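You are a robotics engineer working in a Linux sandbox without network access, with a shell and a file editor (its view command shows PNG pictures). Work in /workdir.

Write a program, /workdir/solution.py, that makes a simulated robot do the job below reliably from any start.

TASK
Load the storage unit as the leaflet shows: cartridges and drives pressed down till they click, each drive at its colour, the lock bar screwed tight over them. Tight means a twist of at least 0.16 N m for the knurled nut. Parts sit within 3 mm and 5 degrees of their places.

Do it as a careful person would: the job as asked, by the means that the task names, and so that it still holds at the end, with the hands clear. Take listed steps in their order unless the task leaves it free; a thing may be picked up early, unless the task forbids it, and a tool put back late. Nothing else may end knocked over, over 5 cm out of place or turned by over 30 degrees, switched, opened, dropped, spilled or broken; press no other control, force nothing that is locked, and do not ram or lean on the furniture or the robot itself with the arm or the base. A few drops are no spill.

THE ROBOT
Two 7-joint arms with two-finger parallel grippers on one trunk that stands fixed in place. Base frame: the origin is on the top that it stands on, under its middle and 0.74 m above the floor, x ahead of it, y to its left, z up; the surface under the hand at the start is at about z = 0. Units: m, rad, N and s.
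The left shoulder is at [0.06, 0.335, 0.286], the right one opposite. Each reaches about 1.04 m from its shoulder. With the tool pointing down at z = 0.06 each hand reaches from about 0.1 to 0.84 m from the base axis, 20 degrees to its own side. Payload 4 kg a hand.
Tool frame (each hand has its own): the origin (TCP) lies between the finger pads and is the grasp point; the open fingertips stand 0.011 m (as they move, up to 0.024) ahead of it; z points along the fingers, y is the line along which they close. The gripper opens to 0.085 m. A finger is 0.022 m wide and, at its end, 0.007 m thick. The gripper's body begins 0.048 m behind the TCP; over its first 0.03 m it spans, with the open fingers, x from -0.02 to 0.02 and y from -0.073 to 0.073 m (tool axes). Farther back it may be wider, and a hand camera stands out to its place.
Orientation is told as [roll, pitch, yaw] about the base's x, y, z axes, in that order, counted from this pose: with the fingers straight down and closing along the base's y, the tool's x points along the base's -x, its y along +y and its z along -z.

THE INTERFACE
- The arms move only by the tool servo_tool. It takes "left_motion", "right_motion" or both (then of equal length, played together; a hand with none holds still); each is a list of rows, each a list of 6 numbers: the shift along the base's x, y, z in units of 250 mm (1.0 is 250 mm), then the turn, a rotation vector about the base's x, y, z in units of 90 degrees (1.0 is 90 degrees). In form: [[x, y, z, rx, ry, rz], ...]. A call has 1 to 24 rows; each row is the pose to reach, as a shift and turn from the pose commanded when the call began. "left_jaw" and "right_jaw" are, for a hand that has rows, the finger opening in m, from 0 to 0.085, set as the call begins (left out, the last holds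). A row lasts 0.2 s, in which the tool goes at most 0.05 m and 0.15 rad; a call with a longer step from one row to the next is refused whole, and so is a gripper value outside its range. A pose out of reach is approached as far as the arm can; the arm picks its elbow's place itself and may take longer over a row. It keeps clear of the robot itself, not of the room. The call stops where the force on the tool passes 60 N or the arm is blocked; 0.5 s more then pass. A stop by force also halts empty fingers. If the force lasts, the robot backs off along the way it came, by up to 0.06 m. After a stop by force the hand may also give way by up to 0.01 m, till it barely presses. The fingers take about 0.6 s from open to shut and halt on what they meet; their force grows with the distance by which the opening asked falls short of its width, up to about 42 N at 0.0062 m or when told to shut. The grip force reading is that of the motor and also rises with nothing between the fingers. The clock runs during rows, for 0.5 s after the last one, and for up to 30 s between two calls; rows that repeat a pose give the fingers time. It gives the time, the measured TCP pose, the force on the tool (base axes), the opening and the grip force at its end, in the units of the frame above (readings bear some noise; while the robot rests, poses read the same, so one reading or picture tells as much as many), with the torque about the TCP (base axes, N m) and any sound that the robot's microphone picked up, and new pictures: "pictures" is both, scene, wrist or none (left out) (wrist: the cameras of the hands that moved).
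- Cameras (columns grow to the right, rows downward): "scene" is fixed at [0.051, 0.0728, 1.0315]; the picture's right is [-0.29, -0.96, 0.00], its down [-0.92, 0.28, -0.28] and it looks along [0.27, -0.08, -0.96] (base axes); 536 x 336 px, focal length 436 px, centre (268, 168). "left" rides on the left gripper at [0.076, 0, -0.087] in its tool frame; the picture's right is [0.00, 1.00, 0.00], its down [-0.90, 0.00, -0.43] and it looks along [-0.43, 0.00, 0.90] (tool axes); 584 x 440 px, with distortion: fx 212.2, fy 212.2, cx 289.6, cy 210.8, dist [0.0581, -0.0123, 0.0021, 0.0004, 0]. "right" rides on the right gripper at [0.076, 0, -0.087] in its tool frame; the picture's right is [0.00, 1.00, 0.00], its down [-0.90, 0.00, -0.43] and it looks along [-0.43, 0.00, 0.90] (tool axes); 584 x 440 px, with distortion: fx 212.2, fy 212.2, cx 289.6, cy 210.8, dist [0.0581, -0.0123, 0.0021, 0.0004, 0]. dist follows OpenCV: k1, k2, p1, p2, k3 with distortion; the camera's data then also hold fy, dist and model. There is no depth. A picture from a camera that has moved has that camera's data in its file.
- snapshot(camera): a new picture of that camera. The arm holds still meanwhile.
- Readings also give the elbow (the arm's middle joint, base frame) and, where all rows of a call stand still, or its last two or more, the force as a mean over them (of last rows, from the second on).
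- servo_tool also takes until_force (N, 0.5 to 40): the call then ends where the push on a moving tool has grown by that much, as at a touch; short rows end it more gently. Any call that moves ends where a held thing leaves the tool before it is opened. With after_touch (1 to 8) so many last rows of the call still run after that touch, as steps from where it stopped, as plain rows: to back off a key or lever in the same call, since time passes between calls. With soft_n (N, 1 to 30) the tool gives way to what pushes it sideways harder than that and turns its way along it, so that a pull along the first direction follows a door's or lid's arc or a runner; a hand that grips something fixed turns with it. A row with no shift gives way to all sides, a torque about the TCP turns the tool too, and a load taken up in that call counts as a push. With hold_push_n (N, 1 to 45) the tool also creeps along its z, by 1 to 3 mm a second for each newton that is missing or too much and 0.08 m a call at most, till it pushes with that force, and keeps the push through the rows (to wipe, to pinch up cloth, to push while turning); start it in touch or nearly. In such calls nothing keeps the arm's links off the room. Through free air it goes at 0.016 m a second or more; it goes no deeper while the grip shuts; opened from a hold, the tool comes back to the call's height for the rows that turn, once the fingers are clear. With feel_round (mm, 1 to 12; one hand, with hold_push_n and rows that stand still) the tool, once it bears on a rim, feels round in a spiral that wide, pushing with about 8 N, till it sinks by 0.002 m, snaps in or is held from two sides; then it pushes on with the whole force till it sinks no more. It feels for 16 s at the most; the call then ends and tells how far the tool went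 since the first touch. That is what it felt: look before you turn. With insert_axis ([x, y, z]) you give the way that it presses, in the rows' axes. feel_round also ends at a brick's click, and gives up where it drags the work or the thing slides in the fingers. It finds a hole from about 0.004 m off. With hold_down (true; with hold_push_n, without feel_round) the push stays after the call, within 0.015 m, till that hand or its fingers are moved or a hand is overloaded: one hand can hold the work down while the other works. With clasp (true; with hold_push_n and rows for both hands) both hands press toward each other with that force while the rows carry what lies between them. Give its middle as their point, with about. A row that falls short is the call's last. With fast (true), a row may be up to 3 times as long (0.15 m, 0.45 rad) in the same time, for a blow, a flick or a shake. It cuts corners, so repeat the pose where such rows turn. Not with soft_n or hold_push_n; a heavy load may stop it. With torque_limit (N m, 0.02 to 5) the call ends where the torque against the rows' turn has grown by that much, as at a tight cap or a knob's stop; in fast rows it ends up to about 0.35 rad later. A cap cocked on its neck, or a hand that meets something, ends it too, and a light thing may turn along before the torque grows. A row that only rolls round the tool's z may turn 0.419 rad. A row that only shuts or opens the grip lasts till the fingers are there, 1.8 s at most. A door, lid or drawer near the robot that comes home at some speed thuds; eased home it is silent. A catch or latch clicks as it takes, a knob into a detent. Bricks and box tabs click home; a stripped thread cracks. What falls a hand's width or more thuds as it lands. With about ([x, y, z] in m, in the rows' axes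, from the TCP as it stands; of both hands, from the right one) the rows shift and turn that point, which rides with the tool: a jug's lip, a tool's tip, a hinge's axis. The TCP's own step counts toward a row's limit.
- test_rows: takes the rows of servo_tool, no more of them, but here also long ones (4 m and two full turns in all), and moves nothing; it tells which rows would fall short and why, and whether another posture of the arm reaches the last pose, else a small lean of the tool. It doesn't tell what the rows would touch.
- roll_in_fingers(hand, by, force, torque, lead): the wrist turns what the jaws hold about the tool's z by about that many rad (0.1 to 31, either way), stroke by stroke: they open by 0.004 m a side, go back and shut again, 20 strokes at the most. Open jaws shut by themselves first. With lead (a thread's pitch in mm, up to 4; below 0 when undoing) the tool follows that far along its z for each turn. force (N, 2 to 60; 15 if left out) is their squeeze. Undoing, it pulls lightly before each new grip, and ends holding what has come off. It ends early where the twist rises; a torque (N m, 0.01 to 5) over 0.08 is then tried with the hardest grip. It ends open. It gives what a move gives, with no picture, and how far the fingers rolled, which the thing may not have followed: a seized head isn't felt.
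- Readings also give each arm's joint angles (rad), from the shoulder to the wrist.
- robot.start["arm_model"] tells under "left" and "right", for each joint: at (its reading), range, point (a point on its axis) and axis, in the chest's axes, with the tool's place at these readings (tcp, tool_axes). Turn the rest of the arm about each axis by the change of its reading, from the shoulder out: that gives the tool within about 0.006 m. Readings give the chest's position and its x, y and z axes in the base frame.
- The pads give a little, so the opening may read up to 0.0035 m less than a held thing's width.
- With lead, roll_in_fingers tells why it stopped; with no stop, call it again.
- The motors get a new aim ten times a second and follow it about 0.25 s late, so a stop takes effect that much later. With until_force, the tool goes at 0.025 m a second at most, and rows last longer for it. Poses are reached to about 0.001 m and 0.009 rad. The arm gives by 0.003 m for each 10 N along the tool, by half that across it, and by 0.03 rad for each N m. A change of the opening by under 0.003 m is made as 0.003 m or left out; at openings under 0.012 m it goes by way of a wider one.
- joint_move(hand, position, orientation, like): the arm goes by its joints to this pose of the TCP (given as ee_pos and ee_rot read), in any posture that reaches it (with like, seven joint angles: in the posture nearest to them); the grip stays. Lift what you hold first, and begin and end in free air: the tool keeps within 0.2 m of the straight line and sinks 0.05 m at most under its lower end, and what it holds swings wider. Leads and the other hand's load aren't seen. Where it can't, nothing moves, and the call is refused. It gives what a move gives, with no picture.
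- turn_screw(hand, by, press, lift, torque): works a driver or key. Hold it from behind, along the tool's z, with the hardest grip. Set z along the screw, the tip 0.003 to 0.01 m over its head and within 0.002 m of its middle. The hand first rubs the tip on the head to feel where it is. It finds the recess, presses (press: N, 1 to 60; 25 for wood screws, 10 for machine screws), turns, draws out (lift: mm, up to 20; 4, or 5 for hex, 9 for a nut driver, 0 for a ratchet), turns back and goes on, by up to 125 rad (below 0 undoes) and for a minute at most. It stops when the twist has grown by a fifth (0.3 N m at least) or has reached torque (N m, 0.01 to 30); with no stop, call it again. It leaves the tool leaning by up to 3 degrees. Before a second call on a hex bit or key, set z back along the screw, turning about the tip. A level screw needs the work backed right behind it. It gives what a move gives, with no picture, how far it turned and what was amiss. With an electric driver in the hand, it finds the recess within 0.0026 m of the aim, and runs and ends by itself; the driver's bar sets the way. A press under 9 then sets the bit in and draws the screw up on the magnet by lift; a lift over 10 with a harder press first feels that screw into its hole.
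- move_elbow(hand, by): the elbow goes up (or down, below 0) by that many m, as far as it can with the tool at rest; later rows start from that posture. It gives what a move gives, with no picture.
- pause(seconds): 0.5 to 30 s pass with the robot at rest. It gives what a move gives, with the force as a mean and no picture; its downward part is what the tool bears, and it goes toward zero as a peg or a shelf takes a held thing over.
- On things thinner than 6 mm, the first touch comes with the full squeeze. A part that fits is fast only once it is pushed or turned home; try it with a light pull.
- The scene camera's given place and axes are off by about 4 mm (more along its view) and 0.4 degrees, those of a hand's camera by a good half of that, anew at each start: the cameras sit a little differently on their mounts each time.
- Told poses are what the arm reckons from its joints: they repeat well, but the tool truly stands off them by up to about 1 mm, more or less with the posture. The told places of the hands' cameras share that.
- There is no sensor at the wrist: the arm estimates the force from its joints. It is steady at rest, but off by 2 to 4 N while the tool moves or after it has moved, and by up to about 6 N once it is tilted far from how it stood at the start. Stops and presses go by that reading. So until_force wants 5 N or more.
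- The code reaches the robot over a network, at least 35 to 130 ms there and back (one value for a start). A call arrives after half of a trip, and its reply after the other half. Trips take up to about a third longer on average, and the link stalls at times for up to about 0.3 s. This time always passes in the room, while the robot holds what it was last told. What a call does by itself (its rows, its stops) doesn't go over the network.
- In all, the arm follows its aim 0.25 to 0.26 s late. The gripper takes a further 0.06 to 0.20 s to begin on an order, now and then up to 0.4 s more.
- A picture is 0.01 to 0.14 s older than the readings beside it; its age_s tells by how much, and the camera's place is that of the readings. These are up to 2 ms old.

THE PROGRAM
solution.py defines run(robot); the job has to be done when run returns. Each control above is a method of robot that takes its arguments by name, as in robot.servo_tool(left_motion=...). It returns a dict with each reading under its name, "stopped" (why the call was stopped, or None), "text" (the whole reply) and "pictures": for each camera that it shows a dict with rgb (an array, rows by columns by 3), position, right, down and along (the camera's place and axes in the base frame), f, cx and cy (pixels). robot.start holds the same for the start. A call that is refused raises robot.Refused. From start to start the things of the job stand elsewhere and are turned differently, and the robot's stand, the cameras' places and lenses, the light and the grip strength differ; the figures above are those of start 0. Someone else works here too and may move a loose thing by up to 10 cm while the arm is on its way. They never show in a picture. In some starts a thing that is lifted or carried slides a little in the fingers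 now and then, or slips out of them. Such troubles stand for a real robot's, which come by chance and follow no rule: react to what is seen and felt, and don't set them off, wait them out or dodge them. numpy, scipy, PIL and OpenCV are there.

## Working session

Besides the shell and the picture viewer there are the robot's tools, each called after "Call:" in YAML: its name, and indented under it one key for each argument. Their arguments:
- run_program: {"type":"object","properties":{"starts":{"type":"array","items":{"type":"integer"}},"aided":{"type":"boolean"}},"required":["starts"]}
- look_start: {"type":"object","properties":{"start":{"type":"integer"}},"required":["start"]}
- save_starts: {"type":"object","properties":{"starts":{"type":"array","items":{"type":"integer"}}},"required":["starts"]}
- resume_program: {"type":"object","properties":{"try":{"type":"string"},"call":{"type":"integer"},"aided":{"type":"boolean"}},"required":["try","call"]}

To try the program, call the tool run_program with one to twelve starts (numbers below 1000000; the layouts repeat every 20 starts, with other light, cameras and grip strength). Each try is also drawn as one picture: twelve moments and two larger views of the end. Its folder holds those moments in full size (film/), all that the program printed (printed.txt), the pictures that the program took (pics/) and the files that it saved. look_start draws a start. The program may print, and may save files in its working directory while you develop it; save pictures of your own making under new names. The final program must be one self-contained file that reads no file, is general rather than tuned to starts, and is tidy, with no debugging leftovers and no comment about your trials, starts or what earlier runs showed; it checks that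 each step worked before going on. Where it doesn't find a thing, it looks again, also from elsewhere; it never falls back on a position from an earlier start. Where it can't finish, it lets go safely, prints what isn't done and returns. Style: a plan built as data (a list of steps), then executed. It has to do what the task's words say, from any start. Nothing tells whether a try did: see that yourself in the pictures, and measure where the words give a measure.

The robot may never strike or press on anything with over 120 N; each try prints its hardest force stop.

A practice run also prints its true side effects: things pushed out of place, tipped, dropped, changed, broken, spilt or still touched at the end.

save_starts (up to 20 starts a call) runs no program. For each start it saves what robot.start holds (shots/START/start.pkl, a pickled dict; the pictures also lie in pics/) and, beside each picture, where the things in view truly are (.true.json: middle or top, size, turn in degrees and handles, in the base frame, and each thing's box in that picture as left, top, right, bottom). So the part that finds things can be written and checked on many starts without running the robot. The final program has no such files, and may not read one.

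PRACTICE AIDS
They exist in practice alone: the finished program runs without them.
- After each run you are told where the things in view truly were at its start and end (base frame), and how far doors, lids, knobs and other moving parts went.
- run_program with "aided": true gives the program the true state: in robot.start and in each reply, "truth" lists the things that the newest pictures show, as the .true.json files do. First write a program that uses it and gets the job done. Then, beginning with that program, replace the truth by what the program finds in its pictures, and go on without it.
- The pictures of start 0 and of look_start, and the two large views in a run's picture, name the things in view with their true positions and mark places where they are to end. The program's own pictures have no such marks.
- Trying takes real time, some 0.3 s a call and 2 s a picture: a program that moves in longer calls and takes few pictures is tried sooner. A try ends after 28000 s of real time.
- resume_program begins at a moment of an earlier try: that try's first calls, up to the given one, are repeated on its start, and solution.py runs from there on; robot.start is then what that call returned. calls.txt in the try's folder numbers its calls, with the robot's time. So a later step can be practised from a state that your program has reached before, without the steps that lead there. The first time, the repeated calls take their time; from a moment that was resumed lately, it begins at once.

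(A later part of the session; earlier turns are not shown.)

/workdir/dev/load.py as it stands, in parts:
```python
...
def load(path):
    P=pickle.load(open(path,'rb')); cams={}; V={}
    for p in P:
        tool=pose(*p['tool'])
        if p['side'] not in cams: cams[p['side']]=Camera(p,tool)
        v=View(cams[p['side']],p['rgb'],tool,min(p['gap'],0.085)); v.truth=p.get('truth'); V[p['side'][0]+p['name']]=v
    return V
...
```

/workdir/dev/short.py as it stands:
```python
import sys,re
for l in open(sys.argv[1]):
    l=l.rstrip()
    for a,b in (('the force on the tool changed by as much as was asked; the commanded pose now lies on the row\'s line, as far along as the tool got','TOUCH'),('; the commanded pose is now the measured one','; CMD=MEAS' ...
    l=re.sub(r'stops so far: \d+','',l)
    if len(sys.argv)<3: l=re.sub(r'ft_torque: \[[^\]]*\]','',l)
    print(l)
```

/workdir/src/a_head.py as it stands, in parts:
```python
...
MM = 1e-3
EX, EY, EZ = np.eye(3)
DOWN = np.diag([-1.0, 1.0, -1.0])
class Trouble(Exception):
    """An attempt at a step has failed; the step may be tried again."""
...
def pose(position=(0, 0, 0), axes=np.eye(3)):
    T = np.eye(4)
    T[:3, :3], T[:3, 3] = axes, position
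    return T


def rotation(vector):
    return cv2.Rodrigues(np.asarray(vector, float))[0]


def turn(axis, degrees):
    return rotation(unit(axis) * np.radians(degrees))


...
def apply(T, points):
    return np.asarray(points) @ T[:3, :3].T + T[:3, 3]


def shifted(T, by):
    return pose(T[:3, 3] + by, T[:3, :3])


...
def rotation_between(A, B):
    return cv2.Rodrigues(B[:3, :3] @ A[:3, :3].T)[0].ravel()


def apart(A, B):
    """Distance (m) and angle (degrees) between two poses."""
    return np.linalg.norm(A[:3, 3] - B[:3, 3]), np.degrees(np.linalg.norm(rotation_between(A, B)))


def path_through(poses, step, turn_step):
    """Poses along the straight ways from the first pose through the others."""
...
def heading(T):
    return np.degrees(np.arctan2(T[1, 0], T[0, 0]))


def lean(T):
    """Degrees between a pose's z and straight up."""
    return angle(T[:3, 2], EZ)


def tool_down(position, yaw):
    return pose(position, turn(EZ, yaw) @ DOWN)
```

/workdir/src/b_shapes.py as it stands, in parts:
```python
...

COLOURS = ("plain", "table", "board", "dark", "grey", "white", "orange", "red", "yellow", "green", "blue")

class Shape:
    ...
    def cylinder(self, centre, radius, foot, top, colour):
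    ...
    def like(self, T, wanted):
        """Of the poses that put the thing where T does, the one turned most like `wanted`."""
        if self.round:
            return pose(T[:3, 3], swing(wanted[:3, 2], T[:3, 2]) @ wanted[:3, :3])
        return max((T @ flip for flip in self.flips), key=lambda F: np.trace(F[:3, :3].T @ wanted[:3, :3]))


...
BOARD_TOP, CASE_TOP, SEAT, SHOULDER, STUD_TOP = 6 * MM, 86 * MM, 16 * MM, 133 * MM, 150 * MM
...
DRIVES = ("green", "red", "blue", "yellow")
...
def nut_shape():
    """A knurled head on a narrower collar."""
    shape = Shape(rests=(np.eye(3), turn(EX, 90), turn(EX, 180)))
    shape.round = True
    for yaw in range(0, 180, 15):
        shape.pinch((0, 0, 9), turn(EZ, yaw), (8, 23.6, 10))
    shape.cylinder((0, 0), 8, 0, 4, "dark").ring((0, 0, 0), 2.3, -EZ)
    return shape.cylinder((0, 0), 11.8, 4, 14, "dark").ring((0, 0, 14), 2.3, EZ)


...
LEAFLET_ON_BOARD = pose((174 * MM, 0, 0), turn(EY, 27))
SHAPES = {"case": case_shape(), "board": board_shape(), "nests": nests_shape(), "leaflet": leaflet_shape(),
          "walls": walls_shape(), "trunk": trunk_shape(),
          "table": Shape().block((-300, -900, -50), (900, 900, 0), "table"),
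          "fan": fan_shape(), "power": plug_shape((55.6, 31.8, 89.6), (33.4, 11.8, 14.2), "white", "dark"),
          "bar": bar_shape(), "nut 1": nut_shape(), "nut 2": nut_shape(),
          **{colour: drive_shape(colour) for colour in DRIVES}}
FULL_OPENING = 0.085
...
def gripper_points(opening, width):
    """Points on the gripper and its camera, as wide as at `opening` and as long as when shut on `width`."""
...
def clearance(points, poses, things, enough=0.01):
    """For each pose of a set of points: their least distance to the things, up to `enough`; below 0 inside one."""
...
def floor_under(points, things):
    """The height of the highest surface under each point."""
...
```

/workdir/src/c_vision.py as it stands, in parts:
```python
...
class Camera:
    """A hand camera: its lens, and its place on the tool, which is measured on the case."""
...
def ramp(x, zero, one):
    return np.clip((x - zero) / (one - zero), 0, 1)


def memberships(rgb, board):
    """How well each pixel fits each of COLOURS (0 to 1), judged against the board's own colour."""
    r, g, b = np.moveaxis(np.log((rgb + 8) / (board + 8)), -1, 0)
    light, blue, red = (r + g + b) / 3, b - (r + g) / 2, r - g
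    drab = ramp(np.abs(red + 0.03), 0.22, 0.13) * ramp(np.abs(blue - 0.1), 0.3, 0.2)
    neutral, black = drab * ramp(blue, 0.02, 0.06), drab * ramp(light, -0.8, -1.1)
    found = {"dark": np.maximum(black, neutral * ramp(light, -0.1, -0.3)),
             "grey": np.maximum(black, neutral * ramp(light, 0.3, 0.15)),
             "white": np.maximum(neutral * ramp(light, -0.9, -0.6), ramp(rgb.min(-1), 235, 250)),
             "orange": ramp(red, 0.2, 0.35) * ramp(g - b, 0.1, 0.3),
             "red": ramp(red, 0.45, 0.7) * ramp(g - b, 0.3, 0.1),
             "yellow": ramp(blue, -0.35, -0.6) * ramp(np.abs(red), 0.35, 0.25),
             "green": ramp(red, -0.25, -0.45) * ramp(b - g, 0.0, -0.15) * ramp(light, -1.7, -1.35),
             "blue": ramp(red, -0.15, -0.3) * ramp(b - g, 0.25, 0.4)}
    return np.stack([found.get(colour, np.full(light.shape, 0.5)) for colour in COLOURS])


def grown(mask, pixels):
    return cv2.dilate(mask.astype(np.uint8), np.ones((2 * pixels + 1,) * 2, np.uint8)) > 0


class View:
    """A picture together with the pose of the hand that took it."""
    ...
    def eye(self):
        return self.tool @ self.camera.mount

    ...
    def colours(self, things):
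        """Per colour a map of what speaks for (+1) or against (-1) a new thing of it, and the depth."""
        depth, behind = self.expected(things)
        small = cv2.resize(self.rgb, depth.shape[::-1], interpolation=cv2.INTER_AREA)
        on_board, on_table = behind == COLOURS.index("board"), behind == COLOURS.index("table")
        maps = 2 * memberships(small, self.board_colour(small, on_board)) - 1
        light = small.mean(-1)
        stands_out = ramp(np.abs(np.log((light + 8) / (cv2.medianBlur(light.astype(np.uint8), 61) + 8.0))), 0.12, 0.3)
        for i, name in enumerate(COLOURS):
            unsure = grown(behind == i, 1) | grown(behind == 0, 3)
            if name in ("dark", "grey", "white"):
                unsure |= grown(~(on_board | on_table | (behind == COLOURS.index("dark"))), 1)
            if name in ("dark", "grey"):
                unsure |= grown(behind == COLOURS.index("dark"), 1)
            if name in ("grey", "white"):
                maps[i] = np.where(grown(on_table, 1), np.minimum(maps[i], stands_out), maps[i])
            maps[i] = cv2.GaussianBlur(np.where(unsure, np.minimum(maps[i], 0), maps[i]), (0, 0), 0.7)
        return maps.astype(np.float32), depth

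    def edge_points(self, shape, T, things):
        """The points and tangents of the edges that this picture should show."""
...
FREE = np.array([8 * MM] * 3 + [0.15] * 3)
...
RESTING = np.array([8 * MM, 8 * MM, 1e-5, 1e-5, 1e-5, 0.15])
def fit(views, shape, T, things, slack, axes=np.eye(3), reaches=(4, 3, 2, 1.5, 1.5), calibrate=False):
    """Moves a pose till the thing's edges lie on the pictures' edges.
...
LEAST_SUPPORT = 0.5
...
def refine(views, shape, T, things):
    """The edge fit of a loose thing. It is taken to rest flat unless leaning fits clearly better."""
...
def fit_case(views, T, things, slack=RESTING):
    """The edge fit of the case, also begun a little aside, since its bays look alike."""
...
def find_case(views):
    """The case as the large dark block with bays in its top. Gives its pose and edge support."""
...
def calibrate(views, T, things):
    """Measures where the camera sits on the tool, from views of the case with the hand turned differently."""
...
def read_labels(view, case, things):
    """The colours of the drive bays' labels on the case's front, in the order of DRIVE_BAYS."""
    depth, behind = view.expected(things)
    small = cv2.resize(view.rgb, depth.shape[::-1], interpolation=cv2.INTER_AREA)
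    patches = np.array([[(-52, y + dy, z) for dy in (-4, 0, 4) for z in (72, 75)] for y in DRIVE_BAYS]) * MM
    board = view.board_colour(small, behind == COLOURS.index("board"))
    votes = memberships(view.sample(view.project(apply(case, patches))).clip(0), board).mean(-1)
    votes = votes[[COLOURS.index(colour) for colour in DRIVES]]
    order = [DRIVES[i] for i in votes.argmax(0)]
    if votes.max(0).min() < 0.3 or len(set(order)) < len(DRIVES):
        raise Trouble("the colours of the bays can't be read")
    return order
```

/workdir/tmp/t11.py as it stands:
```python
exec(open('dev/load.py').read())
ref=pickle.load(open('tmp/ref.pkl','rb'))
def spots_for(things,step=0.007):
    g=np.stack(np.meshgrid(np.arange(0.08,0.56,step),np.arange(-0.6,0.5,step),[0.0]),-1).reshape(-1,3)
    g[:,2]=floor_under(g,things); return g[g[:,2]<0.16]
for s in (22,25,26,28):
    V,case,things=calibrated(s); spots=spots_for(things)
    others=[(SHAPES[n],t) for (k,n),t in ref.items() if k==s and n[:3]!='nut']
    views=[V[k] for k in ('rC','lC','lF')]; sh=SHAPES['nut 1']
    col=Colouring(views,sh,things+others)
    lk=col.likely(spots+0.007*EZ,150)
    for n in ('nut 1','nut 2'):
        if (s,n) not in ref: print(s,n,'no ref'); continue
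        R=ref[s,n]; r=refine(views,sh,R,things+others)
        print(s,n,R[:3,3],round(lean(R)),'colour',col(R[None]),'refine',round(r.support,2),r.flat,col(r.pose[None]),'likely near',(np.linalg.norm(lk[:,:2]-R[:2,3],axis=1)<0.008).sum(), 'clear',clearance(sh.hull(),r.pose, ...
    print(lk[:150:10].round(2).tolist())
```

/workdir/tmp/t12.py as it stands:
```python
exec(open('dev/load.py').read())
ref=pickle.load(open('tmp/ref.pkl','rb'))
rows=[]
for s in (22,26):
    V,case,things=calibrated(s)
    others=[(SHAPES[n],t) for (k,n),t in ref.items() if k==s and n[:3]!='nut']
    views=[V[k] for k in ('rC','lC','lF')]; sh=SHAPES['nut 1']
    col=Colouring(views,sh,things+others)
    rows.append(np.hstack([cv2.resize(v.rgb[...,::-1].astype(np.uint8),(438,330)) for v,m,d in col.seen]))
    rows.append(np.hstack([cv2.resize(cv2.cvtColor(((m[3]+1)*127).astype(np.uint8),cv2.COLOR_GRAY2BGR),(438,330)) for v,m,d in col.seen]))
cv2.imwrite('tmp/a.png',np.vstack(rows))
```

View /workdir/tmp/a.png

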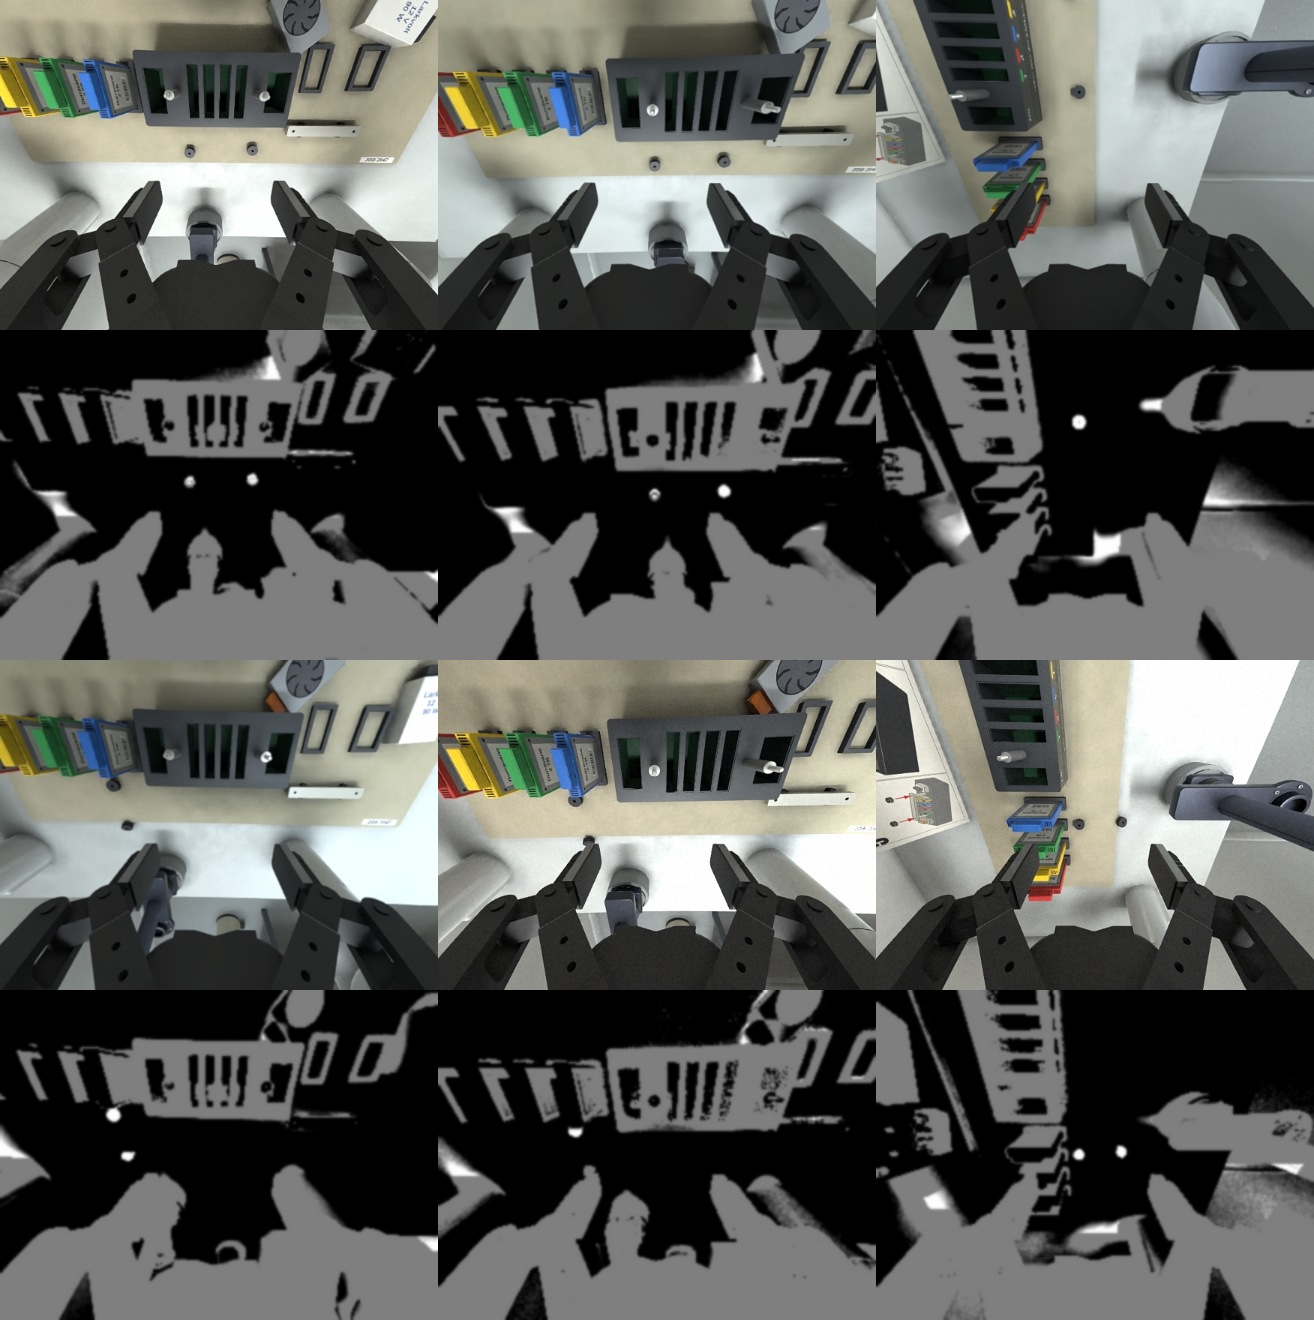

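```bash
cd /workdir && python3 - <<'E'
import re
p='src/b_shapes.py'; s=open(p).read()
s=s.replace('COLOURS = ("plain", "table", "board", "dark", "grey", "white", "orange", "red", "yellow", "green", "blue")',
 'COLOURS = ("plain", "table", "board", "dark", "speck", "grey", "white", "orange", "red", "yellow", "green", "blue")')
s=s.replace('shape.cylinder((0, 0), 8, 0, 4, "dark")','shape.cylinder((0, 0), 8, 0, 4, "speck")').replace('shape.cylinder((0, 0), 11.8, 4, 14, "dark")','shape.cylinder((0, 0), 11.8, 4, 14, "speck")')
open(p,'w').write(s)
p='src/c_vision.py'; s=open(p).read()
s=s.replace('''    found = {"dark": np.maximum(black, neutral * ramp(light, -0.1, -0.3)),
''','''    dark = np.maximum(black, neutral * ramp(light, -0.1, -0.3))
    found = {"dark": dark, "speck": dark,
''')
s=s.replace('''        light = small.mean(-1)
        stands_out = ramp(np.abs(np.log((light + 8) / (cv2.medianBlur(light.astype(np.uint8), 61) + 8.0))), 0.12, 0.3)
        for i, name in enumerate(COLOURS):
            unsure = grown(behind == i, 1) | grown(behind == 0, 3)
            if name in ("dark", "grey", "white"):
                unsure |= grown(~(on_board | on_table | (behind == COLOURS.index("dark"))), 1)
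            if name in ("dark", "grey"):
                unsure |= grown(behind == COLOURS.index("dark"), 1)
            if name in ("grey", "white"):
                maps[i] = np.where(grown(on_table, 1), np.minimum(maps[i], stands_out), maps[i])
''','''        light = small.mean(-1) + 8
        stands_out = ramp(np.abs(np.log(light / cv2.medianBlur(light.clip(0, 255).astype(np.uint8), 61))), 0.12, 0.3)
        filled = cv2.morphologyEx(light, cv2.MORPH_CLOSE, cv2.getStructuringElement(cv2.MORPH_ELLIPSE, (21, 21)))
        for i, name in enumerate(COLOURS):
            unsure = grown(behind == i, 1) | grown(behind == 0, 3)
            if name in ("dark", "speck", "grey"):
                unsure |= grown(~(on_board | on_table), 1)
            if name == "white":
                unsure |= grown(~(on_board | on_table | (behind == COLOURS.index("dark"))), 1)
            if name in ("grey", "white"):
                maps[i] = np.where(grown(on_table, 1), np.minimum(maps[i], stands_out), maps[i])
            if name == "speck":
                maps[i] = np.minimum(maps[i], ramp(filled / light, 1.3, 1.8))
''')
open(p,'w').write(s)
E
python3 tmp/t12.py; python3 tmp/t11.py; sed -i 's/m\[3\]/m[4]/' tmp/t12.py;  python3 tmp/t12.py
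```

```text
22 nut 1 [ 0.233 -0.112  0.006] 0 colour [0.529] refine 0.99 True [0.513] likely near 4 clear [-0.]
22 nut 2 [0.225 0.03  0.006] 0 colour [0.488] refine 0.98 True [0.488] likely near 4 clear [-0.]
[[0.23, 0.03, 0.01], [0.23, -0.11, 0.01], [0.23, 0.04, 0.01], [0.12, 0.35, 0.01], [0.44, -0.12, 0.01], [0.22, -0.12, 0.01], [0.25, -0.11, 0.01], [0.43, -0.12, 0.01], [0.19, 0.37, 0.01], [0.3, -0.25, 0.01], [0.21, -0.12, 0.01], [0.1, 0.01, 0.01], [0.23, 0.04, 0.01], [0.12, 0.36, 0.01], [0.29, -0.2, 0.01]]
25 nut 1 [0.135 0.093 0.002] 0 colour [0.683] refine 0.83 True [0.681] likely near 4 clear [-0.001]
25 nut 2 [ 0.182 -0.142  0.006] 0 colour [0.537] refine 0.98 True [0.538] likely near 4 clear [-0.]
[[0.14, 0.09, 0.01], [0.19, -0.14, 0.01], [0.37, -0.14, 0.01], [0.17, -0.15, 0.01], [0.14, 0.35, 0.01], [0.37, -0.13, 0.01], [0.4, -0.12, 0.01], [0.14, 0.37, 0.01], [0.15, 0.1, 0.01], [0.12, 0.37, 0.01], [0.12, 0.34, 0.01], [0.15, 0.36, 0.01], [0.41, -0.28, 0.01], [0.29, 0.08, 0.01], [0.51, 0.07, 0.06]]
26 nut 1 [0.233 0.083 0.006] 0 colour [0.761] refine 0.96 True [0.767] likely near 4 clear [0.]
26 nut 2 [0.137 0.078 0.003] 0 colour [0.46] refine 0.77 True [0.543] likely near 3 clear [-0.002]
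[[0.23, 0.09, 0.01], [0.14, 0.07, 0.01], [0.22, 0.09, 0.01], [0.23, 0.1, 0.01], [0.14, 0.35, 0.01], [0.13, 0.36, 0.01], [0.12, 0.35, 0.01], [0.42, -0.21, 0.01], [0.31, -0.4, 0.01], [0.15, 0.35, 0.01], [0.25, -0.37, 0.01], [0.15, 0.36, 0.01], [0.25, 0.07, 0.01], [0.14, 0.32, 0.01], [0.37, -0.29, 0.02]]
28 nut 1 [0.189 0.203 0.006] 0 colour [0.79] refine 0.82 True [0.848] likely near 4 clear [0.]
28 nut 2 [ 0.172 -0.047  0.006] 0 colour [0.738] refine 0.99 True [0.735] likely near 5 clear [0.]
[[0.19, 0.21, 0.01], [0.17, -0.05, 0.01], [0.2, 0.2, 0.01], [0.2, 0.21, 0.01], [0.19, -0.04, 0.01], [0.18, -0.06, 0.01], [0.37, -0.2, 0.01], [0.14, 0.34, 0.01], [0.14, 0.34, 0.01], [0.14, 0.38, 0.01], [0.2, 0.37, 0.01], [0.21, 0.37, 0.01], [0.19, 0.37, 0.01], [0.15, 0.34, 0.01], [0.21, 0.37, 0.01]]
```

```bash
cd /workdir && (python3 tmp/t3.py 20,21,22,23,25,26 > tmp/o1.txt & python3 tmp/t3.py 28,32,33,34,35,36 > tmp/o2.txt; wait); cat tmp/o1.txt tmp/o2.txt
```

```text
20 | gre 0.9 0d 0.89 | red 1.3 1d 0.95 | blu 1.0 0d 0.93 | yel 0.9 1d 0.97 | fan 0.8 1d 0.80 | pow 0.2 0d 0.88 | bar 1.3 0d 0.90 | nut 0.6 0d 0.97 | nut 1.0 0d 0.97 22s
21 | gre 1.1 1d 0.88 | red 0.7 1d 0.89 | blu 1.4 1d 0.87 | yel 0.7 0d 0.92 | fan 0.2 0d 0.71 | pow 0.2 0d 0.84 | bar 0.6 0d 0.89 | nut 0.9 0d 0.97 | nut 0.8 0d 0.97 25s
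22 | gre 0.7 0d 0.87 | red 0.5 0d 0.96 | blu 0.5 0d 0.93 | yel 0.5 0d 0.95 | fan 0.2 0d 0.81 | pow 0.1 0d 0.84 | bar 0.1 0d 0.92 | nut 0.7 0d 0.98 | nut 0.4 0d 0.99 26s
23 | gre 1.6 0d 0.90 | red 1.8 0d 0.97 | blu 2.0 1d 0.92 | yel 1.9 0d 0.95 | fan 0.1 0d 0.88 | pow 0.1 0d 0.84 | bar 0.9 0d 0.88 | nut 1.5 0d 0.79 | nut 2.0 0d 0.75 26s
25 | gre 0.3 1d 0.72 | red 0.7 1d 0.78 | blu 0.4 0d 0.81 | yel 0.3 1d 0.78 | fan 0.4 0d 0.69 | pow 0.2 0d 0.88 | bar 0.2 0d 0.88 | nut 2.4 0d 0.83 | nut 0.2 0d 0.97 31s
26 | gre 1.0 1d 0.90 | red 1.5 1d 0.97 | blu 0.8 1d 0.95 | yel 1.3 1d 0.99 | fan 0.5 0d 0.72 | pow 0.4 0d 0.82 | bar 0.2 0d 0.89 | nut 1.2 0d 0.96 | nut 3.6 0d 0.77 24s
28 | gre 0.4 1d 0.88 | red 1.1 0d 0.94 | blu 0.1 0d 0.90 | yel 0.8 0d 0.99 | fan 1.1 0d 0.74 | pow 0.2 0d 0.86 | bar 0.1 0d 0.90 | nut 0.7 0d 1.00 | nut 1.1 0d 0.82 23s
32 | gre 3.4 2d 0.82 | red 2.0 0d 0.96 | blu 1.8 0d 0.94 | yel 1.7 0d 0.95 | fan 0.2 0d 0.80 | pow 0.1 0d 0.87 | bar 0.3 0d 0.89 | nut 1.6 0d 0.87 | nut 4.0 0d 0.57 23s
33 | gre 0.8 1d 0.84 | red 0.9 0d 0.93 | blu 0.7 1d 0.91 | yel 0.9 0d 0.95 | fan 1.3 0d 0.78 | pow 0.1 0d 0.88 | bar 0.6 0d 0.90 | nut 0.4 0d 0.97 | nut 0.4 0d 0.97 20s
34 | gre 0.5 0d 0.79 | red 0.8 1d 0.88 | blu 0.2 1d 0.91 | yel 0.8 1d 0.94 | fan 0.4 0d 0.81 | pow 0.1 0d 0.90 | bar 0.3 0d 0.88 | nut 1.4 0d 0.97 | nut 0.5 0d 0.89 21s
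35 | gre 0.3 0d 0.90 | red 0.5 0d 0.97 | blu 0.5 1d 0.94 | yel 0.5 0d 0.98 | fan 0.1 1d 0.58 | pow 0.2 0d 0.81 | bar 1.4 13d 0.95 L | nut 0.2 0d 0.98 | nut 4.0 0d 0.73 29s
36 | gre 1.9 0d 0.86 | red 2.4 1d 0.93 | blu 1.1 0d 0.95 | yel 1.8 1d 0.98 | fan 1.1 0d 0.74 | pow 0.1 0d 0.85 | bar 0.7 0d 0.83 | nut 1.3 0d 0.87 | nut 0.6 0d 1.00 24s
```

```bash
cd /workdir; python3 dev/short.py runs/005_start9/printed.txt x | cut -c1-420 | tail -42; echo ------; python3 dev/short.py runs/007_start9/printed.txt x | cut -c1-420 | tail -25
```

```text
fan 32.8:0 31.6:-0 31.3:2 31.3:3 31.3:4 31.4:6 31.3:8 31.3:10 31.1:11 30.9:13 30.6:15 30.5:15 30.1:17 24.1:8 22.0:6 21.5:7 21.0:7 19.5:8 18.6:7 18.2:8 16.3:8 snap 15.8:8 15.7:10 15.7:12 15.6:14
pow 32.7:2 31.5:3 31.0:4 31.0:6 31.0:8 31.0:11 31.0:13 31.0:16 30.9:18 30.6:20 26.5:14 25.6:14 24.7:13 24.6:13 23.4:14 21.8:13 20.6:13 19.6:12 18.3:12 18.3:12 17.3:12 16.2:11 snap 15.9:14 15.9:17 15.9:19
green 19.1:1 17.9:1 17.1:2 17.0:4 17.0:6 16.9:8 17.0:10 16.9:12 16.9:14 16.8:16 16.8:16 15.7:18 snap 15.7:20 15.7:22 15.7:25 15.7:26 15.7:29 15.7:31 15.7:33 15.7:35 15.7:37
red 19.1:0 17.8:0 16.9:-0 15.7:0 15.7:3 15.7:5 15.7:7 15.7:9 15.7:12 15.7:14 15.6:16 15.6:18 15.6:20 15.6:22 15.6:25 15.6:27 15.6:29 15.6:31 15.6:33 15.6:36
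blue 19.0:-0 17.8:0 16.9:0 16.8:3 16.8:5 16.7:7 16.9:9 16.8:11 16.8:14 16.7:16 16.7:16 15.6:18 snap 15.6:21 15.6:23 15.6:26 15.6:28 15.6:30 15.6:32 15.6:34 15.6:37
yellow 18.7:0 17.6:0 17.8:0 17.1:3 17.1:5 16.9:8 16.9:10 16.8:12 16.8:14 15.7:16 snap 15.7:18 15.7:20 15.6:23 15.6:25 15.6:27 15.6:29 15.6:32 15.6:34 15.6:36
## bar grip t: 374.6 [0.2798,-0.2502,0.0409] [0.004,0.0,-1.571] F[-1.0,-0.5,-0.8] M[-1.11,-0.58,-0.97] ft_torque: [0.0,-0.18,0.1] gap0.0221 g36.2 
## above t: 379.8 [0.3547,-0.0298,0.1779] [0.002,0.0,-1.571] F[-0.2,0.3,0.2] M[-0.28,0.44,-0.28] ft_torque: [0.15,0.01,0.26] gap0.0221 g35.7 
## down t: 383.2 [0.3548,-0.0302,0.1583] [0.002,-0.002,-1.571] F[-0.2,-0.2,0.4] ft_torque: [0.14,0.31,0.05] gap0.0221 g35.6  row 13: TOUCH
## nut grip t: 393.5 [0.244,-0.0736,0.0331] [0.002,0.002,0.0] F[-0.7,-0.2,-0.4] M[-0.57,-0.03,-0.28] ft_torque: [0.13,-0.02,0.18] gap0.0237 g35.7 
## nut down t: 401.4 [0.3553,-0.0892,0.1745] [0.002,0.002,0.002] F[0.7,-0.2,1.4] ft_torque: [0.13,0.1,0.14] gap0.0237 g35.4  row 7: TOUCH
## roll t: 465.6 [0.3555,-0.0896,0.1724] [0.014,0.005,0.866] F[0.0,-0.3,0.6] M[-0.12,-0.34,0.56] ft_torque: [0.03,0.07,0.2] gap0.0351 g0.1  fingers rolled: 17.977 strokes: 6
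[0.934,0.347,0.344,1.929,-0.164,0.901,-2.78]
## roll t: 527.1 [0.356,-0.0897,0.171] [0.012,0.009,-0.171] F[-1.1,0.9,0.1] M[-1.04,0.87,0.04] ft_torque: [-0.12,-0.06,0.04] gap0.0343 g0.0  fingers rolled: 13.614 strokes: 5
[1.59,0.803,1.546,1.962,-0.86,1.295,-3.054]
## roll t: 568.0 [0.3553,-0.0897,0.1704] [0.015,-0.011,0.68] F[-0.1,-0.7,-0.4] M[-0.15,-0.49,-0.34] ft_torque: [0.19,-0.05,0.08] gap0.0343 g0.0  fingers rolled: 5.864 strokes: 4 stopped: the twist at the wrist rose to the torque asked for
[1.525,0.588,1.269,1.969,-0.667,1.079,-2.419]
------
-25.0 -24.5 0.36
-28.0 -27.2 0.47  [-3.0,-90.0]
-36.0 -35.2 0.45
-44.0 -43.5 0.26  [-10.0,-90.0]
-52.0 -51.4 0.31
-60.0 -59.9 0.11  [-10.0,-90.0]
-68.0 -67.8 0.01
-76.0 -75.9 0.1  [-10.0,-90.0]
-84.0 -83.3 0.61
-92.0 -91.5 0.44  [-11.0,-90.0]
-100.0 -99.4 0.45
-108.0 -107.7 0.16  [-11.0,-90.0]
-116.0 -116.1 0.04
-124.0 -123.8 -0.07  [-11.0,-90.0]
-132.0 -131.3 0.07
-140.0 -139.5 0.3  [-12.0,-90.0]
-148.0 -147.9 0.27
-156.0 -155.9 0.2  [-12.0,-90.0]
-164.0 -164.1 -0.16
-172.0 -171.4 0.18  [-12.0,-90.0]
-170.0 -170.3 -0.15
-168.0 -168.6 -0.15
-166.0 -166.8 -0.46
-164.0 -164.6 -0.41
[-10.0,-90.0]
```

```bash
cd /workdir && python3 - <<'E'
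import pickle,numpy as np
s=pickle.load(open('shots/0/start.pkl','rb'))
print([k for k in s if k not in('text','pictures')])
for side in ('left','right'): print(np.round(s['arm_model'][side]['axis'],2).tolist(), np.round(s['arm_model'][side]['point'],3).tolist())
for i in range(0,20,2):
    s=pickle.load(open(f'shots/{i}/start.pkl','rb')); print(i,s['left_ee_pos'],s['left_ee_rot'],s['right_ee_pos'],s['right_ee_rot'],s['chest position'])
E
grep -h -o "stopped[^|]*" runs/00[3-7]_start9/printed.txt | sed 's/[0-9.]\+/N/g' | sort | uniq -c | sort -rn | head -20; grep -h -i "feel\|felt" runs/006_start9/printed.txt | cut -c1-900 | head -4
```

```text
['stopped', 't', 'left_ee_pos', 'left_ee_rot', 'left_wrist_force', 'left_ft_torque', 'left_finger_gap', 'left_grip_force', 'left_joint angles', 'left_elbow', 'right_ee_pos', 'right_ee_rot', 'right_wrist_force', 'right_ft_torque', 'right_finger_gap', 'right_grip_force', 'right_joint angles', 'right_elbow', 'chest position', 'chest axes', 'arm_model']
[[0.0, 0.0, -1.0], [-0.03, 1.0, 0.0], [0.12, 0.0, 0.99], [0.32, 0.95, -0.04], [0.93, -0.32, -0.18], [0.32, 0.95, -0.0], [0.0, -0.0, -1.0]] [[0.06, 0.33, -0.128], [0.06, 0.335, 0.0], [0.084, 0.343, 0.209], [0.107, 0.337, 0.418], [0.299, 0.265, 0.38], [0.398, 0.231, 0.361], [0.398, 0.231, 0.193]]
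[[0.0, 0.0, 1.0], [-0.14, 0.99, 0.0], [-0.1, -0.01, -1.0], [-0.59, 0.81, 0.05], [-0.81, -0.59, 0.04], [-0.59, 0.81, -0.0], [-0.0, 0.0, 1.0]] [[0.06, -0.33, -0.128], [0.061, -0.335, 0.0], [0.082, -0.339, 0.209], [0.1, -0.331, 0.419], [0.264, -0.202, 0.41], [0.349, -0.14, 0.406], [0.349, -0.14, 0.238]]
0 [0.3978, 0.2309, 0.3371] [0.0, 0.0, 0.002] [0.3494, -0.1392, 0.3819] [0.0, -0.001, 0.002] [-0.0002, 0.0001, 0.2857]
2 [0.4334, 0.1542, 0.3287] [0.0, -0.002, 0.002] [0.4945, -0.2262, 0.3046] [0.002, 0.0, -0.002] [-0.0001, -0.0002, 0.2858]
4 [0.4138, 0.2011, 0.3632] [0.002, -0.004, -0.002] [0.358, -0.1125, 0.3675] [0.0, 0.003, -0.004] [-0.0001, -0.0002, 0.2859]
6 [0.4535, 0.0741, 0.3491] [0.002, 0.0, -0.004] [0.4604, -0.4648, 0.2845] [0.0, 0.0, 0.0] [-0.0001, 0.0, 0.2858]
8 [0.4597, -0.0165, 0.3865] [0.0, 0.0, 0.0] [0.4831, -0.487, 0.2781] [0.0, 0.0, 0.0] [0.0, -0.0001, 0.286]
10 [0.4399, 0.1323, 0.3382] [0.0, 0.0, 0.002] [0.4643, -0.2827, 0.334] [0.0, -0.002, 0.0] [-0.0, 0.0001, 0.2857]
12 [0.4872, 0.4147, 0.3162] [0.0, 0.0, 0.0] [0.3742, -0.0404, 0.3777] [0.0, 0.0, 0.0] [-0.0001, -0.0001, 0.2857]
14 [0.3646, 0.0922, 0.3643] [0.0, 0.001, 0.0] [0.467, -0.2784, 0.3155] [0.0, -0.002, 0.0] [-0.0001, -0.0001, 0.2857]
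16 [0.3555, 0.1204, 0.3696] [0.002, 0.002, -0.002] [0.3745, -0.2657, 0.3743] [0.0, 0.002, 0.0] [-0.0001, 0.0001, 0.286]
18 [0.3721, 0.2705, 0.319] [-0.002, 0.0, 0.0] [0.3597, -0.1102, 0.3581] [-0.002, 0.003, 0.001] [0.0, 0.0002, 0.2859]
     21 stopped in row N (left hand): the force on the tool changed by as much as was asked; the commanded pose now lies on the row's line, as far along as the tool got
     12 stopped in row N (right hand): the force on the tool changed by as much as was asked; the commanded pose now lies on the row's line, as far along as the tool got
      1 stopped: the twist at the wrist rose to the torque asked for
      1 stopped': None, 'text': 'right hand would fall short: row N, N, N (row N: joint N at its end (N is at the shoulder); short by N m and N rad; another posture of the arm reaches the last pose)', 'right hand would fall short': 'row N, N, N (row N: joint N at its end (N is at the shoulder); short by N m and N rad; another posture of the arm reaches the last pose)', 'pictures': {}}
      1 stopped', 'text', 'taken', 'pictures']
      1 stopped in row N (right hand): the force on the tool passed its limit at N N (the readings are from after the stop); the commanded pose is now the measured one [ N -N  N] [N, -N, N] [-N, -N, N] [-N, N, -N, N, N, N, N] N N
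      1 stopped in row N (left hand): it sank and bears again, or is held from two sides; the commanded pose is now the measured one
```

```bash
cd /workdir && cat > src/d_arm.py <<'E'
# ---------------------------------------------------------------- arms

TRAVEL = 0.30               # a height at which an empty hand is clear of everything on the table
JOINT_MARGINS = np.array([0.5, 0.2, 0.5, 0.04, 0.4, 0.08, 0.2])
LINK_RADIUS = 0.06


def raised(T, height=TRAVEL):
    return shifted(T, max(0, height - T[2, 3]) * EZ)


class Joints:
    """An arm's kinematics, to tell beforehand from which posture it can follow a path."""

    def __init__(self, start, side):
        model = start["arm_model"][side]
        self.chest = pose(start["chest position"], np.transpose(start["chest axes"]))
        self.at, self.points, self.axes = (np.array(model[key]) for key in ("at", "point", "axis"))
        self.low, self.high = np.transpose(model["range"])
        self.home = pose(model["tcp"], Rotation.from_matrix(np.transpose(model["tool_axes"])).as_matrix())
        self.shoulder = apply(self.chest, self.points[1])

    def forward(self, q):
        """The tool's pose, its Jacobian and the joints' places."""
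        R, p = self.chest[:3, :3], self.chest[:3, 3]
        points, axes = np.zeros((2, 7, 3))
        for i in range(7):
            points[i], axes[i] = R @ self.points[i] + p, R @ self.axes[i]
            R = R @ rotation(self.axes[i] * (q[i] - self.at[i]))
            p = points[i] - R @ self.points[i]
        tool = pose(p, R) @ self.home
        return tool, np.hstack([np.cross(axes, tool[:3, 3] - points), axes]).T, points

    def solve(self, target, q, rounds):
        """Joint angles near q that reach a pose, and the joints' places; None if there are none."""
        for _ in range(rounds):
            tool, J, points = self.forward(q)
            error = np.r_[target[:3, 3] - tool[:3, 3], rotation_between(tool, target)]
            if np.abs(error).max() < 0.004:
                return q, points
            step = J.T @ np.linalg.solve(J @ J.T + 1e-4 * np.eye(6), error)
            q = q + step / max(1, np.abs(step).max() / 0.4)
        return None, None

    def spare(self, path, q, room):
        """How far the joints stay from their limits along a path; below 0 if the arm can't follow it."""
        least, links = 0.3, []
        for T in path:
            q, points = self.solve(T, q, 6)
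            least = -1 if q is None else min(least, (np.minimum(q - self.low, self.high - q) - JOINT_MARGINS).min())
            if least < 0:
                return least
            links.append(points[3:])
        return least if clearance(np.vstack(links), np.eye(4), room, 0.1)[0] > LINK_RADIUS else -1

    def posture(self, poses, room):
        """The joint angles for the first pose from which the others are reached best, or None."""
        path, inward = poses[:1] + path_through(poses, 0.05, 0.2), self.axes[0, 2]
        x, y, _ = poses[0][:3, 3] - self.shoulder
        bearing, yaw = inward * np.arctan2(y, x), inward * np.radians(heading(poses[0] @ pose(axes=DOWN)))
        best, most = None, 0
        for swivel in (0, 0.6, -0.6, 1.2, -1.2):
            seed = np.array([bearing + 0.6 * swivel, 0.4, 0.8 * swivel, 1.7, 0, 1.1, np.pi - bearing + yaw])
            q, _ = self.solve(poses[0], seed, 40)
            if q is not None:
                q = (q + np.pi) % (2 * np.pi) - np.pi
                spare = self.spare(path, q, room)
                if spare > most:
                    best, most = q, spare
                if most > 0.15:
                    break
        return best


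class Arm:
    """One arm with its gripper and camera."""

    def __init__(self, robot, side):
        self.robot, self.side, self.sign = robot, side, 1 if side == "left" else -1
        self.joints = Joints(robot.start, side)
        self.rest = tool_down((0.38, self.sign * 0.40, 0.36), self.sign * 60)
        self.sounds = ""
        self.note(robot.start)
        self.camera = Camera(robot.start["pictures"][side], self.tool)

    def note(self, reply):
        axes = Rotation.from_euler("xyz", reply[self.side + "_ee_rot"]).as_matrix()
        self.tool = pose(reply[self.side + "_ee_pos"], axes @ DOWN)
        self.gap = min(reply[self.side + "_finger_gap"], FULL_OPENING)
        self.sounds += str(reply.get("heard", ""))
        return reply

    def rows(self, poses):
        steps = [np.r_[(T[:3, 3] - self.tool[:3, 3]) / 0.25, rotation_between(self.tool, T) / (np.pi / 2)] for T in poses]
        return {self.side + "_motion": np.array(steps).tolist()}

    def servo(self, poses, **options):
        return self.note(self.robot.servo_tool(**self.rows(poses), **options))

    def move(self, target, step=0.04, **options):
        """Goes straight to a pose. Tells whether something stopped the hand on the way."""
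        path = path_through([self.tool, target], step, 3.2 * step)
        return any(self.servo(path[i:i + 20], **options)["stopped"] for i in range(0, len(path), 20))

    def go(self, target, step=0.04):
        if self.move(target, step) or apart(self.tool, target)[0] > 5 * MM:
            raise Trouble(f"the {self.side} hand was held up")

    def settle(self, target):
        """Goes to a nearby pose as exactly as the arm can."""
        for _ in range(3):
            self.go(target, 0.02)
            distance, degrees = apart(self.tool, target)
            if distance < 0.4 * MM and degrees < 0.3:
                return

    def touch(self, target, force):
        """Goes slowly till the push has grown by `force`. Tells whether it has."""
        return self.move(target, 5 * MM, until_force=force)

    def jaw(self, opening):
        self.servo([self.tool], **{self.side + "_jaw": float(np.clip(opening, 0, FULL_OPENING))})

    def look(self):
        reply = self.servo([self.tool], pictures="wrist")
        return View(self.camera, reply["pictures"][self.side]["rgb"], self.tool, self.gap)

    def rise(self):
        if self.tool[2, 3] < TRAVEL - 5 * MM:
            self.go(raised(self.tool))

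    def swing_to(self, poses, posture):
        """Goes by the joints to the first pose. Tells whether the robot agrees that it can follow the others."""
        self.rise()
        orientation = Rotation.from_matrix(poses[0][:3, :3] @ DOWN).as_euler("xyz")
        try:
            reply = self.note(self.robot.joint_move(hand=self.side, position=poses[0][:3, 3].tolist(),
                                                    orientation=orientation.tolist(), like=posture.tolist()))
            return not reply["stopped"] and self.side + " hand would fall short" not in self.robot.test_rows(**self.rows(poses))
        except self.robot.Refused:
            return False

    def park(self, room):
        if apart(self.tool, self.rest)[0] > 0.02 and not self.swing_to([self.rest], self.joints.posture([self.rest], room)):
            self.go(self.rest)
E
cat > src/f_bench.py <<'E'
# ---------------------------------------------------------------- the bench

LOOK_HEIGHT = 0.22
CASE_SLACK = np.array([8 * MM, 8 * MM, 0.3 * MM, 1e-5, 1e-5, 0.15])
ZONES = [(0, -0.25), (0, 0.25), (-0.14, 0), (0.1, 0), (0, -0.5), (0, 0.48), (-0.16, -0.22), (-0.16, 0.22)]


def facing(point, yaw, height=LOOK_HEIGHT):
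    """The pose, fingers down, from which the hand's camera has a point in the middle of its picture."""
    ahead = 0.475 * (height + 0.087 - point[2]) - 0.076
    return tool_down(np.r_[point[:2], height] - turn(EZ, yaw) @ (ahead, 0, 0), yaw)


class Bench:
    """What is known to stand where, and the looking that keeps that knowledge true."""

    def __init__(self, robot):
        self.arms = [Arm(robot, "right"), Arm(robot, "left")]
        self.fixed = {"table": np.eye(4), "trunk": np.eye(4)}
        self.loose = {}     # poses in the base frame
        self.fitted = {}    # poses in the case's frame
        self.case = None

    def things(self, *but):
        poses = {**self.fixed, "case": self.case, **self.loose, **{n: self.case @ T for n, T in self.fitted.items()}}
        return [(SHAPES[name], T) for name, T in poses.items() if name not in but and T is not None]

    def room(self):
        return [(SHAPES[name], T) for name, T in self.fixed.items() if name in ("walls", "leaflet", "table")]

    def middle(self, name):
        return apply(self.loose[name], SHAPES[name].middle)

    def nearest_arms(self, point):
        return sorted(self.arms, key=lambda arm: np.linalg.norm(arm.joints.shoulder - point))

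    def enter(self, arm, poses):
        """Brings a hand to the first of some poses so that it can follow the others. Tells whether it could."""
        posture = arm.joints.posture(poses, self.room())
        if posture is None:
            return False
        for other in self.arms:
            if other is not arm:
                other.park(self.room())
        return arm.swing_to(poses, posture)

    def look_from(self, arm, poses):
        """Pictures from those of the poses that are free and in reach."""
        views = []
        for T in poses:
            free = clearance(gripper_points(FULL_OPENING, 0), T, self.things())[0] >= 0.01
            if free and self.enter(arm, [raised(T), T]):
                if arm.gap < FULL_OPENING - 3 * MM:
                    arm.jaw(FULL_OPENING)
                arm.go(T)
                views.append(arm.look())
        return views

    def look_around(self, point, arms=None):
        """Pictures of a place from three sides."""
        for arm in arms or self.nearest_arms(point):
            views = self.look_from(arm, [facing(point, arm.sign * yaw) for yaw in (0, 90, 175)])
            if len(views) > 1:
                return views
        return []

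    def survey_case(self):
        """Finds the case and the board, and measures each hand's camera on the case. Gives the pictures."""
        seen = []
        for arm in self.arms:
            for y in (-0.05, -0.2, 0.1):
                first = self.look_from(arm, [facing(np.array([0.45, y, 0]), 0, 0.31)])
                case, support = find_case(first) if first else (None, 0)
                if support > 0.6:
                    self.case = pose(case[:3, 3] * (1, 1, 0), case[:3, :3])
                    self.place_board(first)
                    views = self.look_around(apply(case, (0, 0, CASE_TOP)), [arm])
                    case, support = calibrate(views + first, case, [])
                    log('calibrated', arm.side, case[:3, 3], heading(case), support, len(views), arm.camera.mount[:3, 3])
                    if support > 0.7:
                        self.case = case
                        seen += views + first
                        break
            else:
                raise Trouble(f"the {arm.side} hand can't find the case")
        self.place_board(seen)
        return seen

    def place_board(self, views):
        starts = [pose(self.case[:3, 3] * (1, 1, 0) + (x, 0, 0)) for x in np.arange(-0.1, 0.101, 0.02)]
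        board, support = max((fit(views, SHAPES["board"], T, [(SHAPES["case"], self.case)], RESTING, reaches=(8, 5, 3, 2))
                              for T in starts), key=lambda f: f[1])
        log('board', board[:3, 3], heading(board), support)
        self.fixed.update(board=board, nests=board, walls=board, leaflet=board @ LEAFLET_ON_BOARD)

    def bay_colours(self):
        """Reads the labels on the case's front."""
        for arm, ahead in itertools.product(self.arms, (-0.04, -0.06)):
            for view in self.look_from(arm, [self.case @ tool_down((ahead, 0, 0.2), 0)]):
                self.track_case([view])
                order = read_labels(view, self.case, self.things())
                if order:
                    return order
        raise Trouble("the colours of the bays can't be read")

    def track_case(self, views):
        """Fits the case anew. If it has gone from its place it is searched for, and that is a trouble."""
        case, support = fit(views, SHAPES["case"], self.case, self.things("case"), CASE_SLACK)
        if support < 0.7:
            case, support = fit_case(views, self.case, self.things("case"), CASE_SLACK)
        log('case', (case[:3, 3] - self.case[:3, 3]) * 1e3, heading(case), support)
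        if support < LEAST_SUPPORT:
            self.case_lost = True
            raise Trouble("the case isn't where it was")
        self.case = case

    def spots(self, point, radius):
        """Points on whatever a thing could rest on, around a place."""
        grid = np.arange(-radius, radius, 7 * MM)
        spots = np.stack(np.meshgrid(point[0] + grid, point[1] + grid, [0.0]), -1).reshape(-1, 3)
        spots[:, 2] = floor_under(spots, self.things())
        return spots[(spots[:, 2] < 0.16) & (spots[:, 0] > 0)]

    def search(self, name, views, point, radius=0.3):
        """Searches some pictures for a part. Tells whether it was found."""
        self.loose.pop(name, None)
        T = search(views, SHAPES[name], self.things(), self.spots(point, radius)) if views else None
        if T is not None:
            self.loose[name] = T
        log('search', name, None if T is None else (self.middle(name), lean(T)))
        return T is not None

    def zones(self):
        return [apply(self.fixed["board"], (x, y, 0)) for x, y in ZONES]

    def survey_parts(self, case_views):
        """Looks for every part where parts of its kind are laid out."""
        right, left, front = self.zones()[:3]
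        for point, names in ((right, ("power", "fan", "bar")), (left, DRIVES), (front, ("nut 1", "nut 2"))):
            views = case_views if point is front else self.look_around(point)
            for name in names:
                self.search(name, views, point, 0.4)
            self.refresh(views, point, 0.4)

    def look_for(self, name, point):
        """Looks for a part around a place, and then everywhere else."""
        for centre in [point] + sorted(self.zones(), key=lambda zone: np.linalg.norm(zone - point)):
            views = self.look_around(centre * (1, 1, 0))
            if self.search(name, views, centre):
                return self.refresh(views, centre, 0.2)
        raise Trouble(f"the {name} can't be found")

    def refresh(self, views, point, radius):
        """Fits the loose parts around a place anew; one that the last picture doesn't bear out is searched for."""
        for name, T in list(self.loose.items()):
            shape, things, middle = SHAPES[name], self.things(name), self.middle(name)
            shown = [view for view in views if len(view.edge_points(shape, T, things)[0]) > 0.15 * len(shape.edges)]
            if shown and np.linalg.norm((middle - point)[:2]) < radius:
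                sighting = refine(shown, shape, T, things)
                latest = fit(shown[-1:], shape, sighting.pose, things, FREE / 20, reaches=(2, 1.5))[1]
                log('refresh', name, len(shown), (apply(sighting.pose, shape.middle) - middle) * 1e3, lean(sighting.pose), sighting.support, latest, sighting.flat)
                if min(sighting.support, latest) > LEAST_SUPPORT:
                    self.loose[name] = shape.like(sighting.pose, T)
                else:
                    self.search(name, shown[-1:], middle, 0.15)
E
```

```text
(no output)
```

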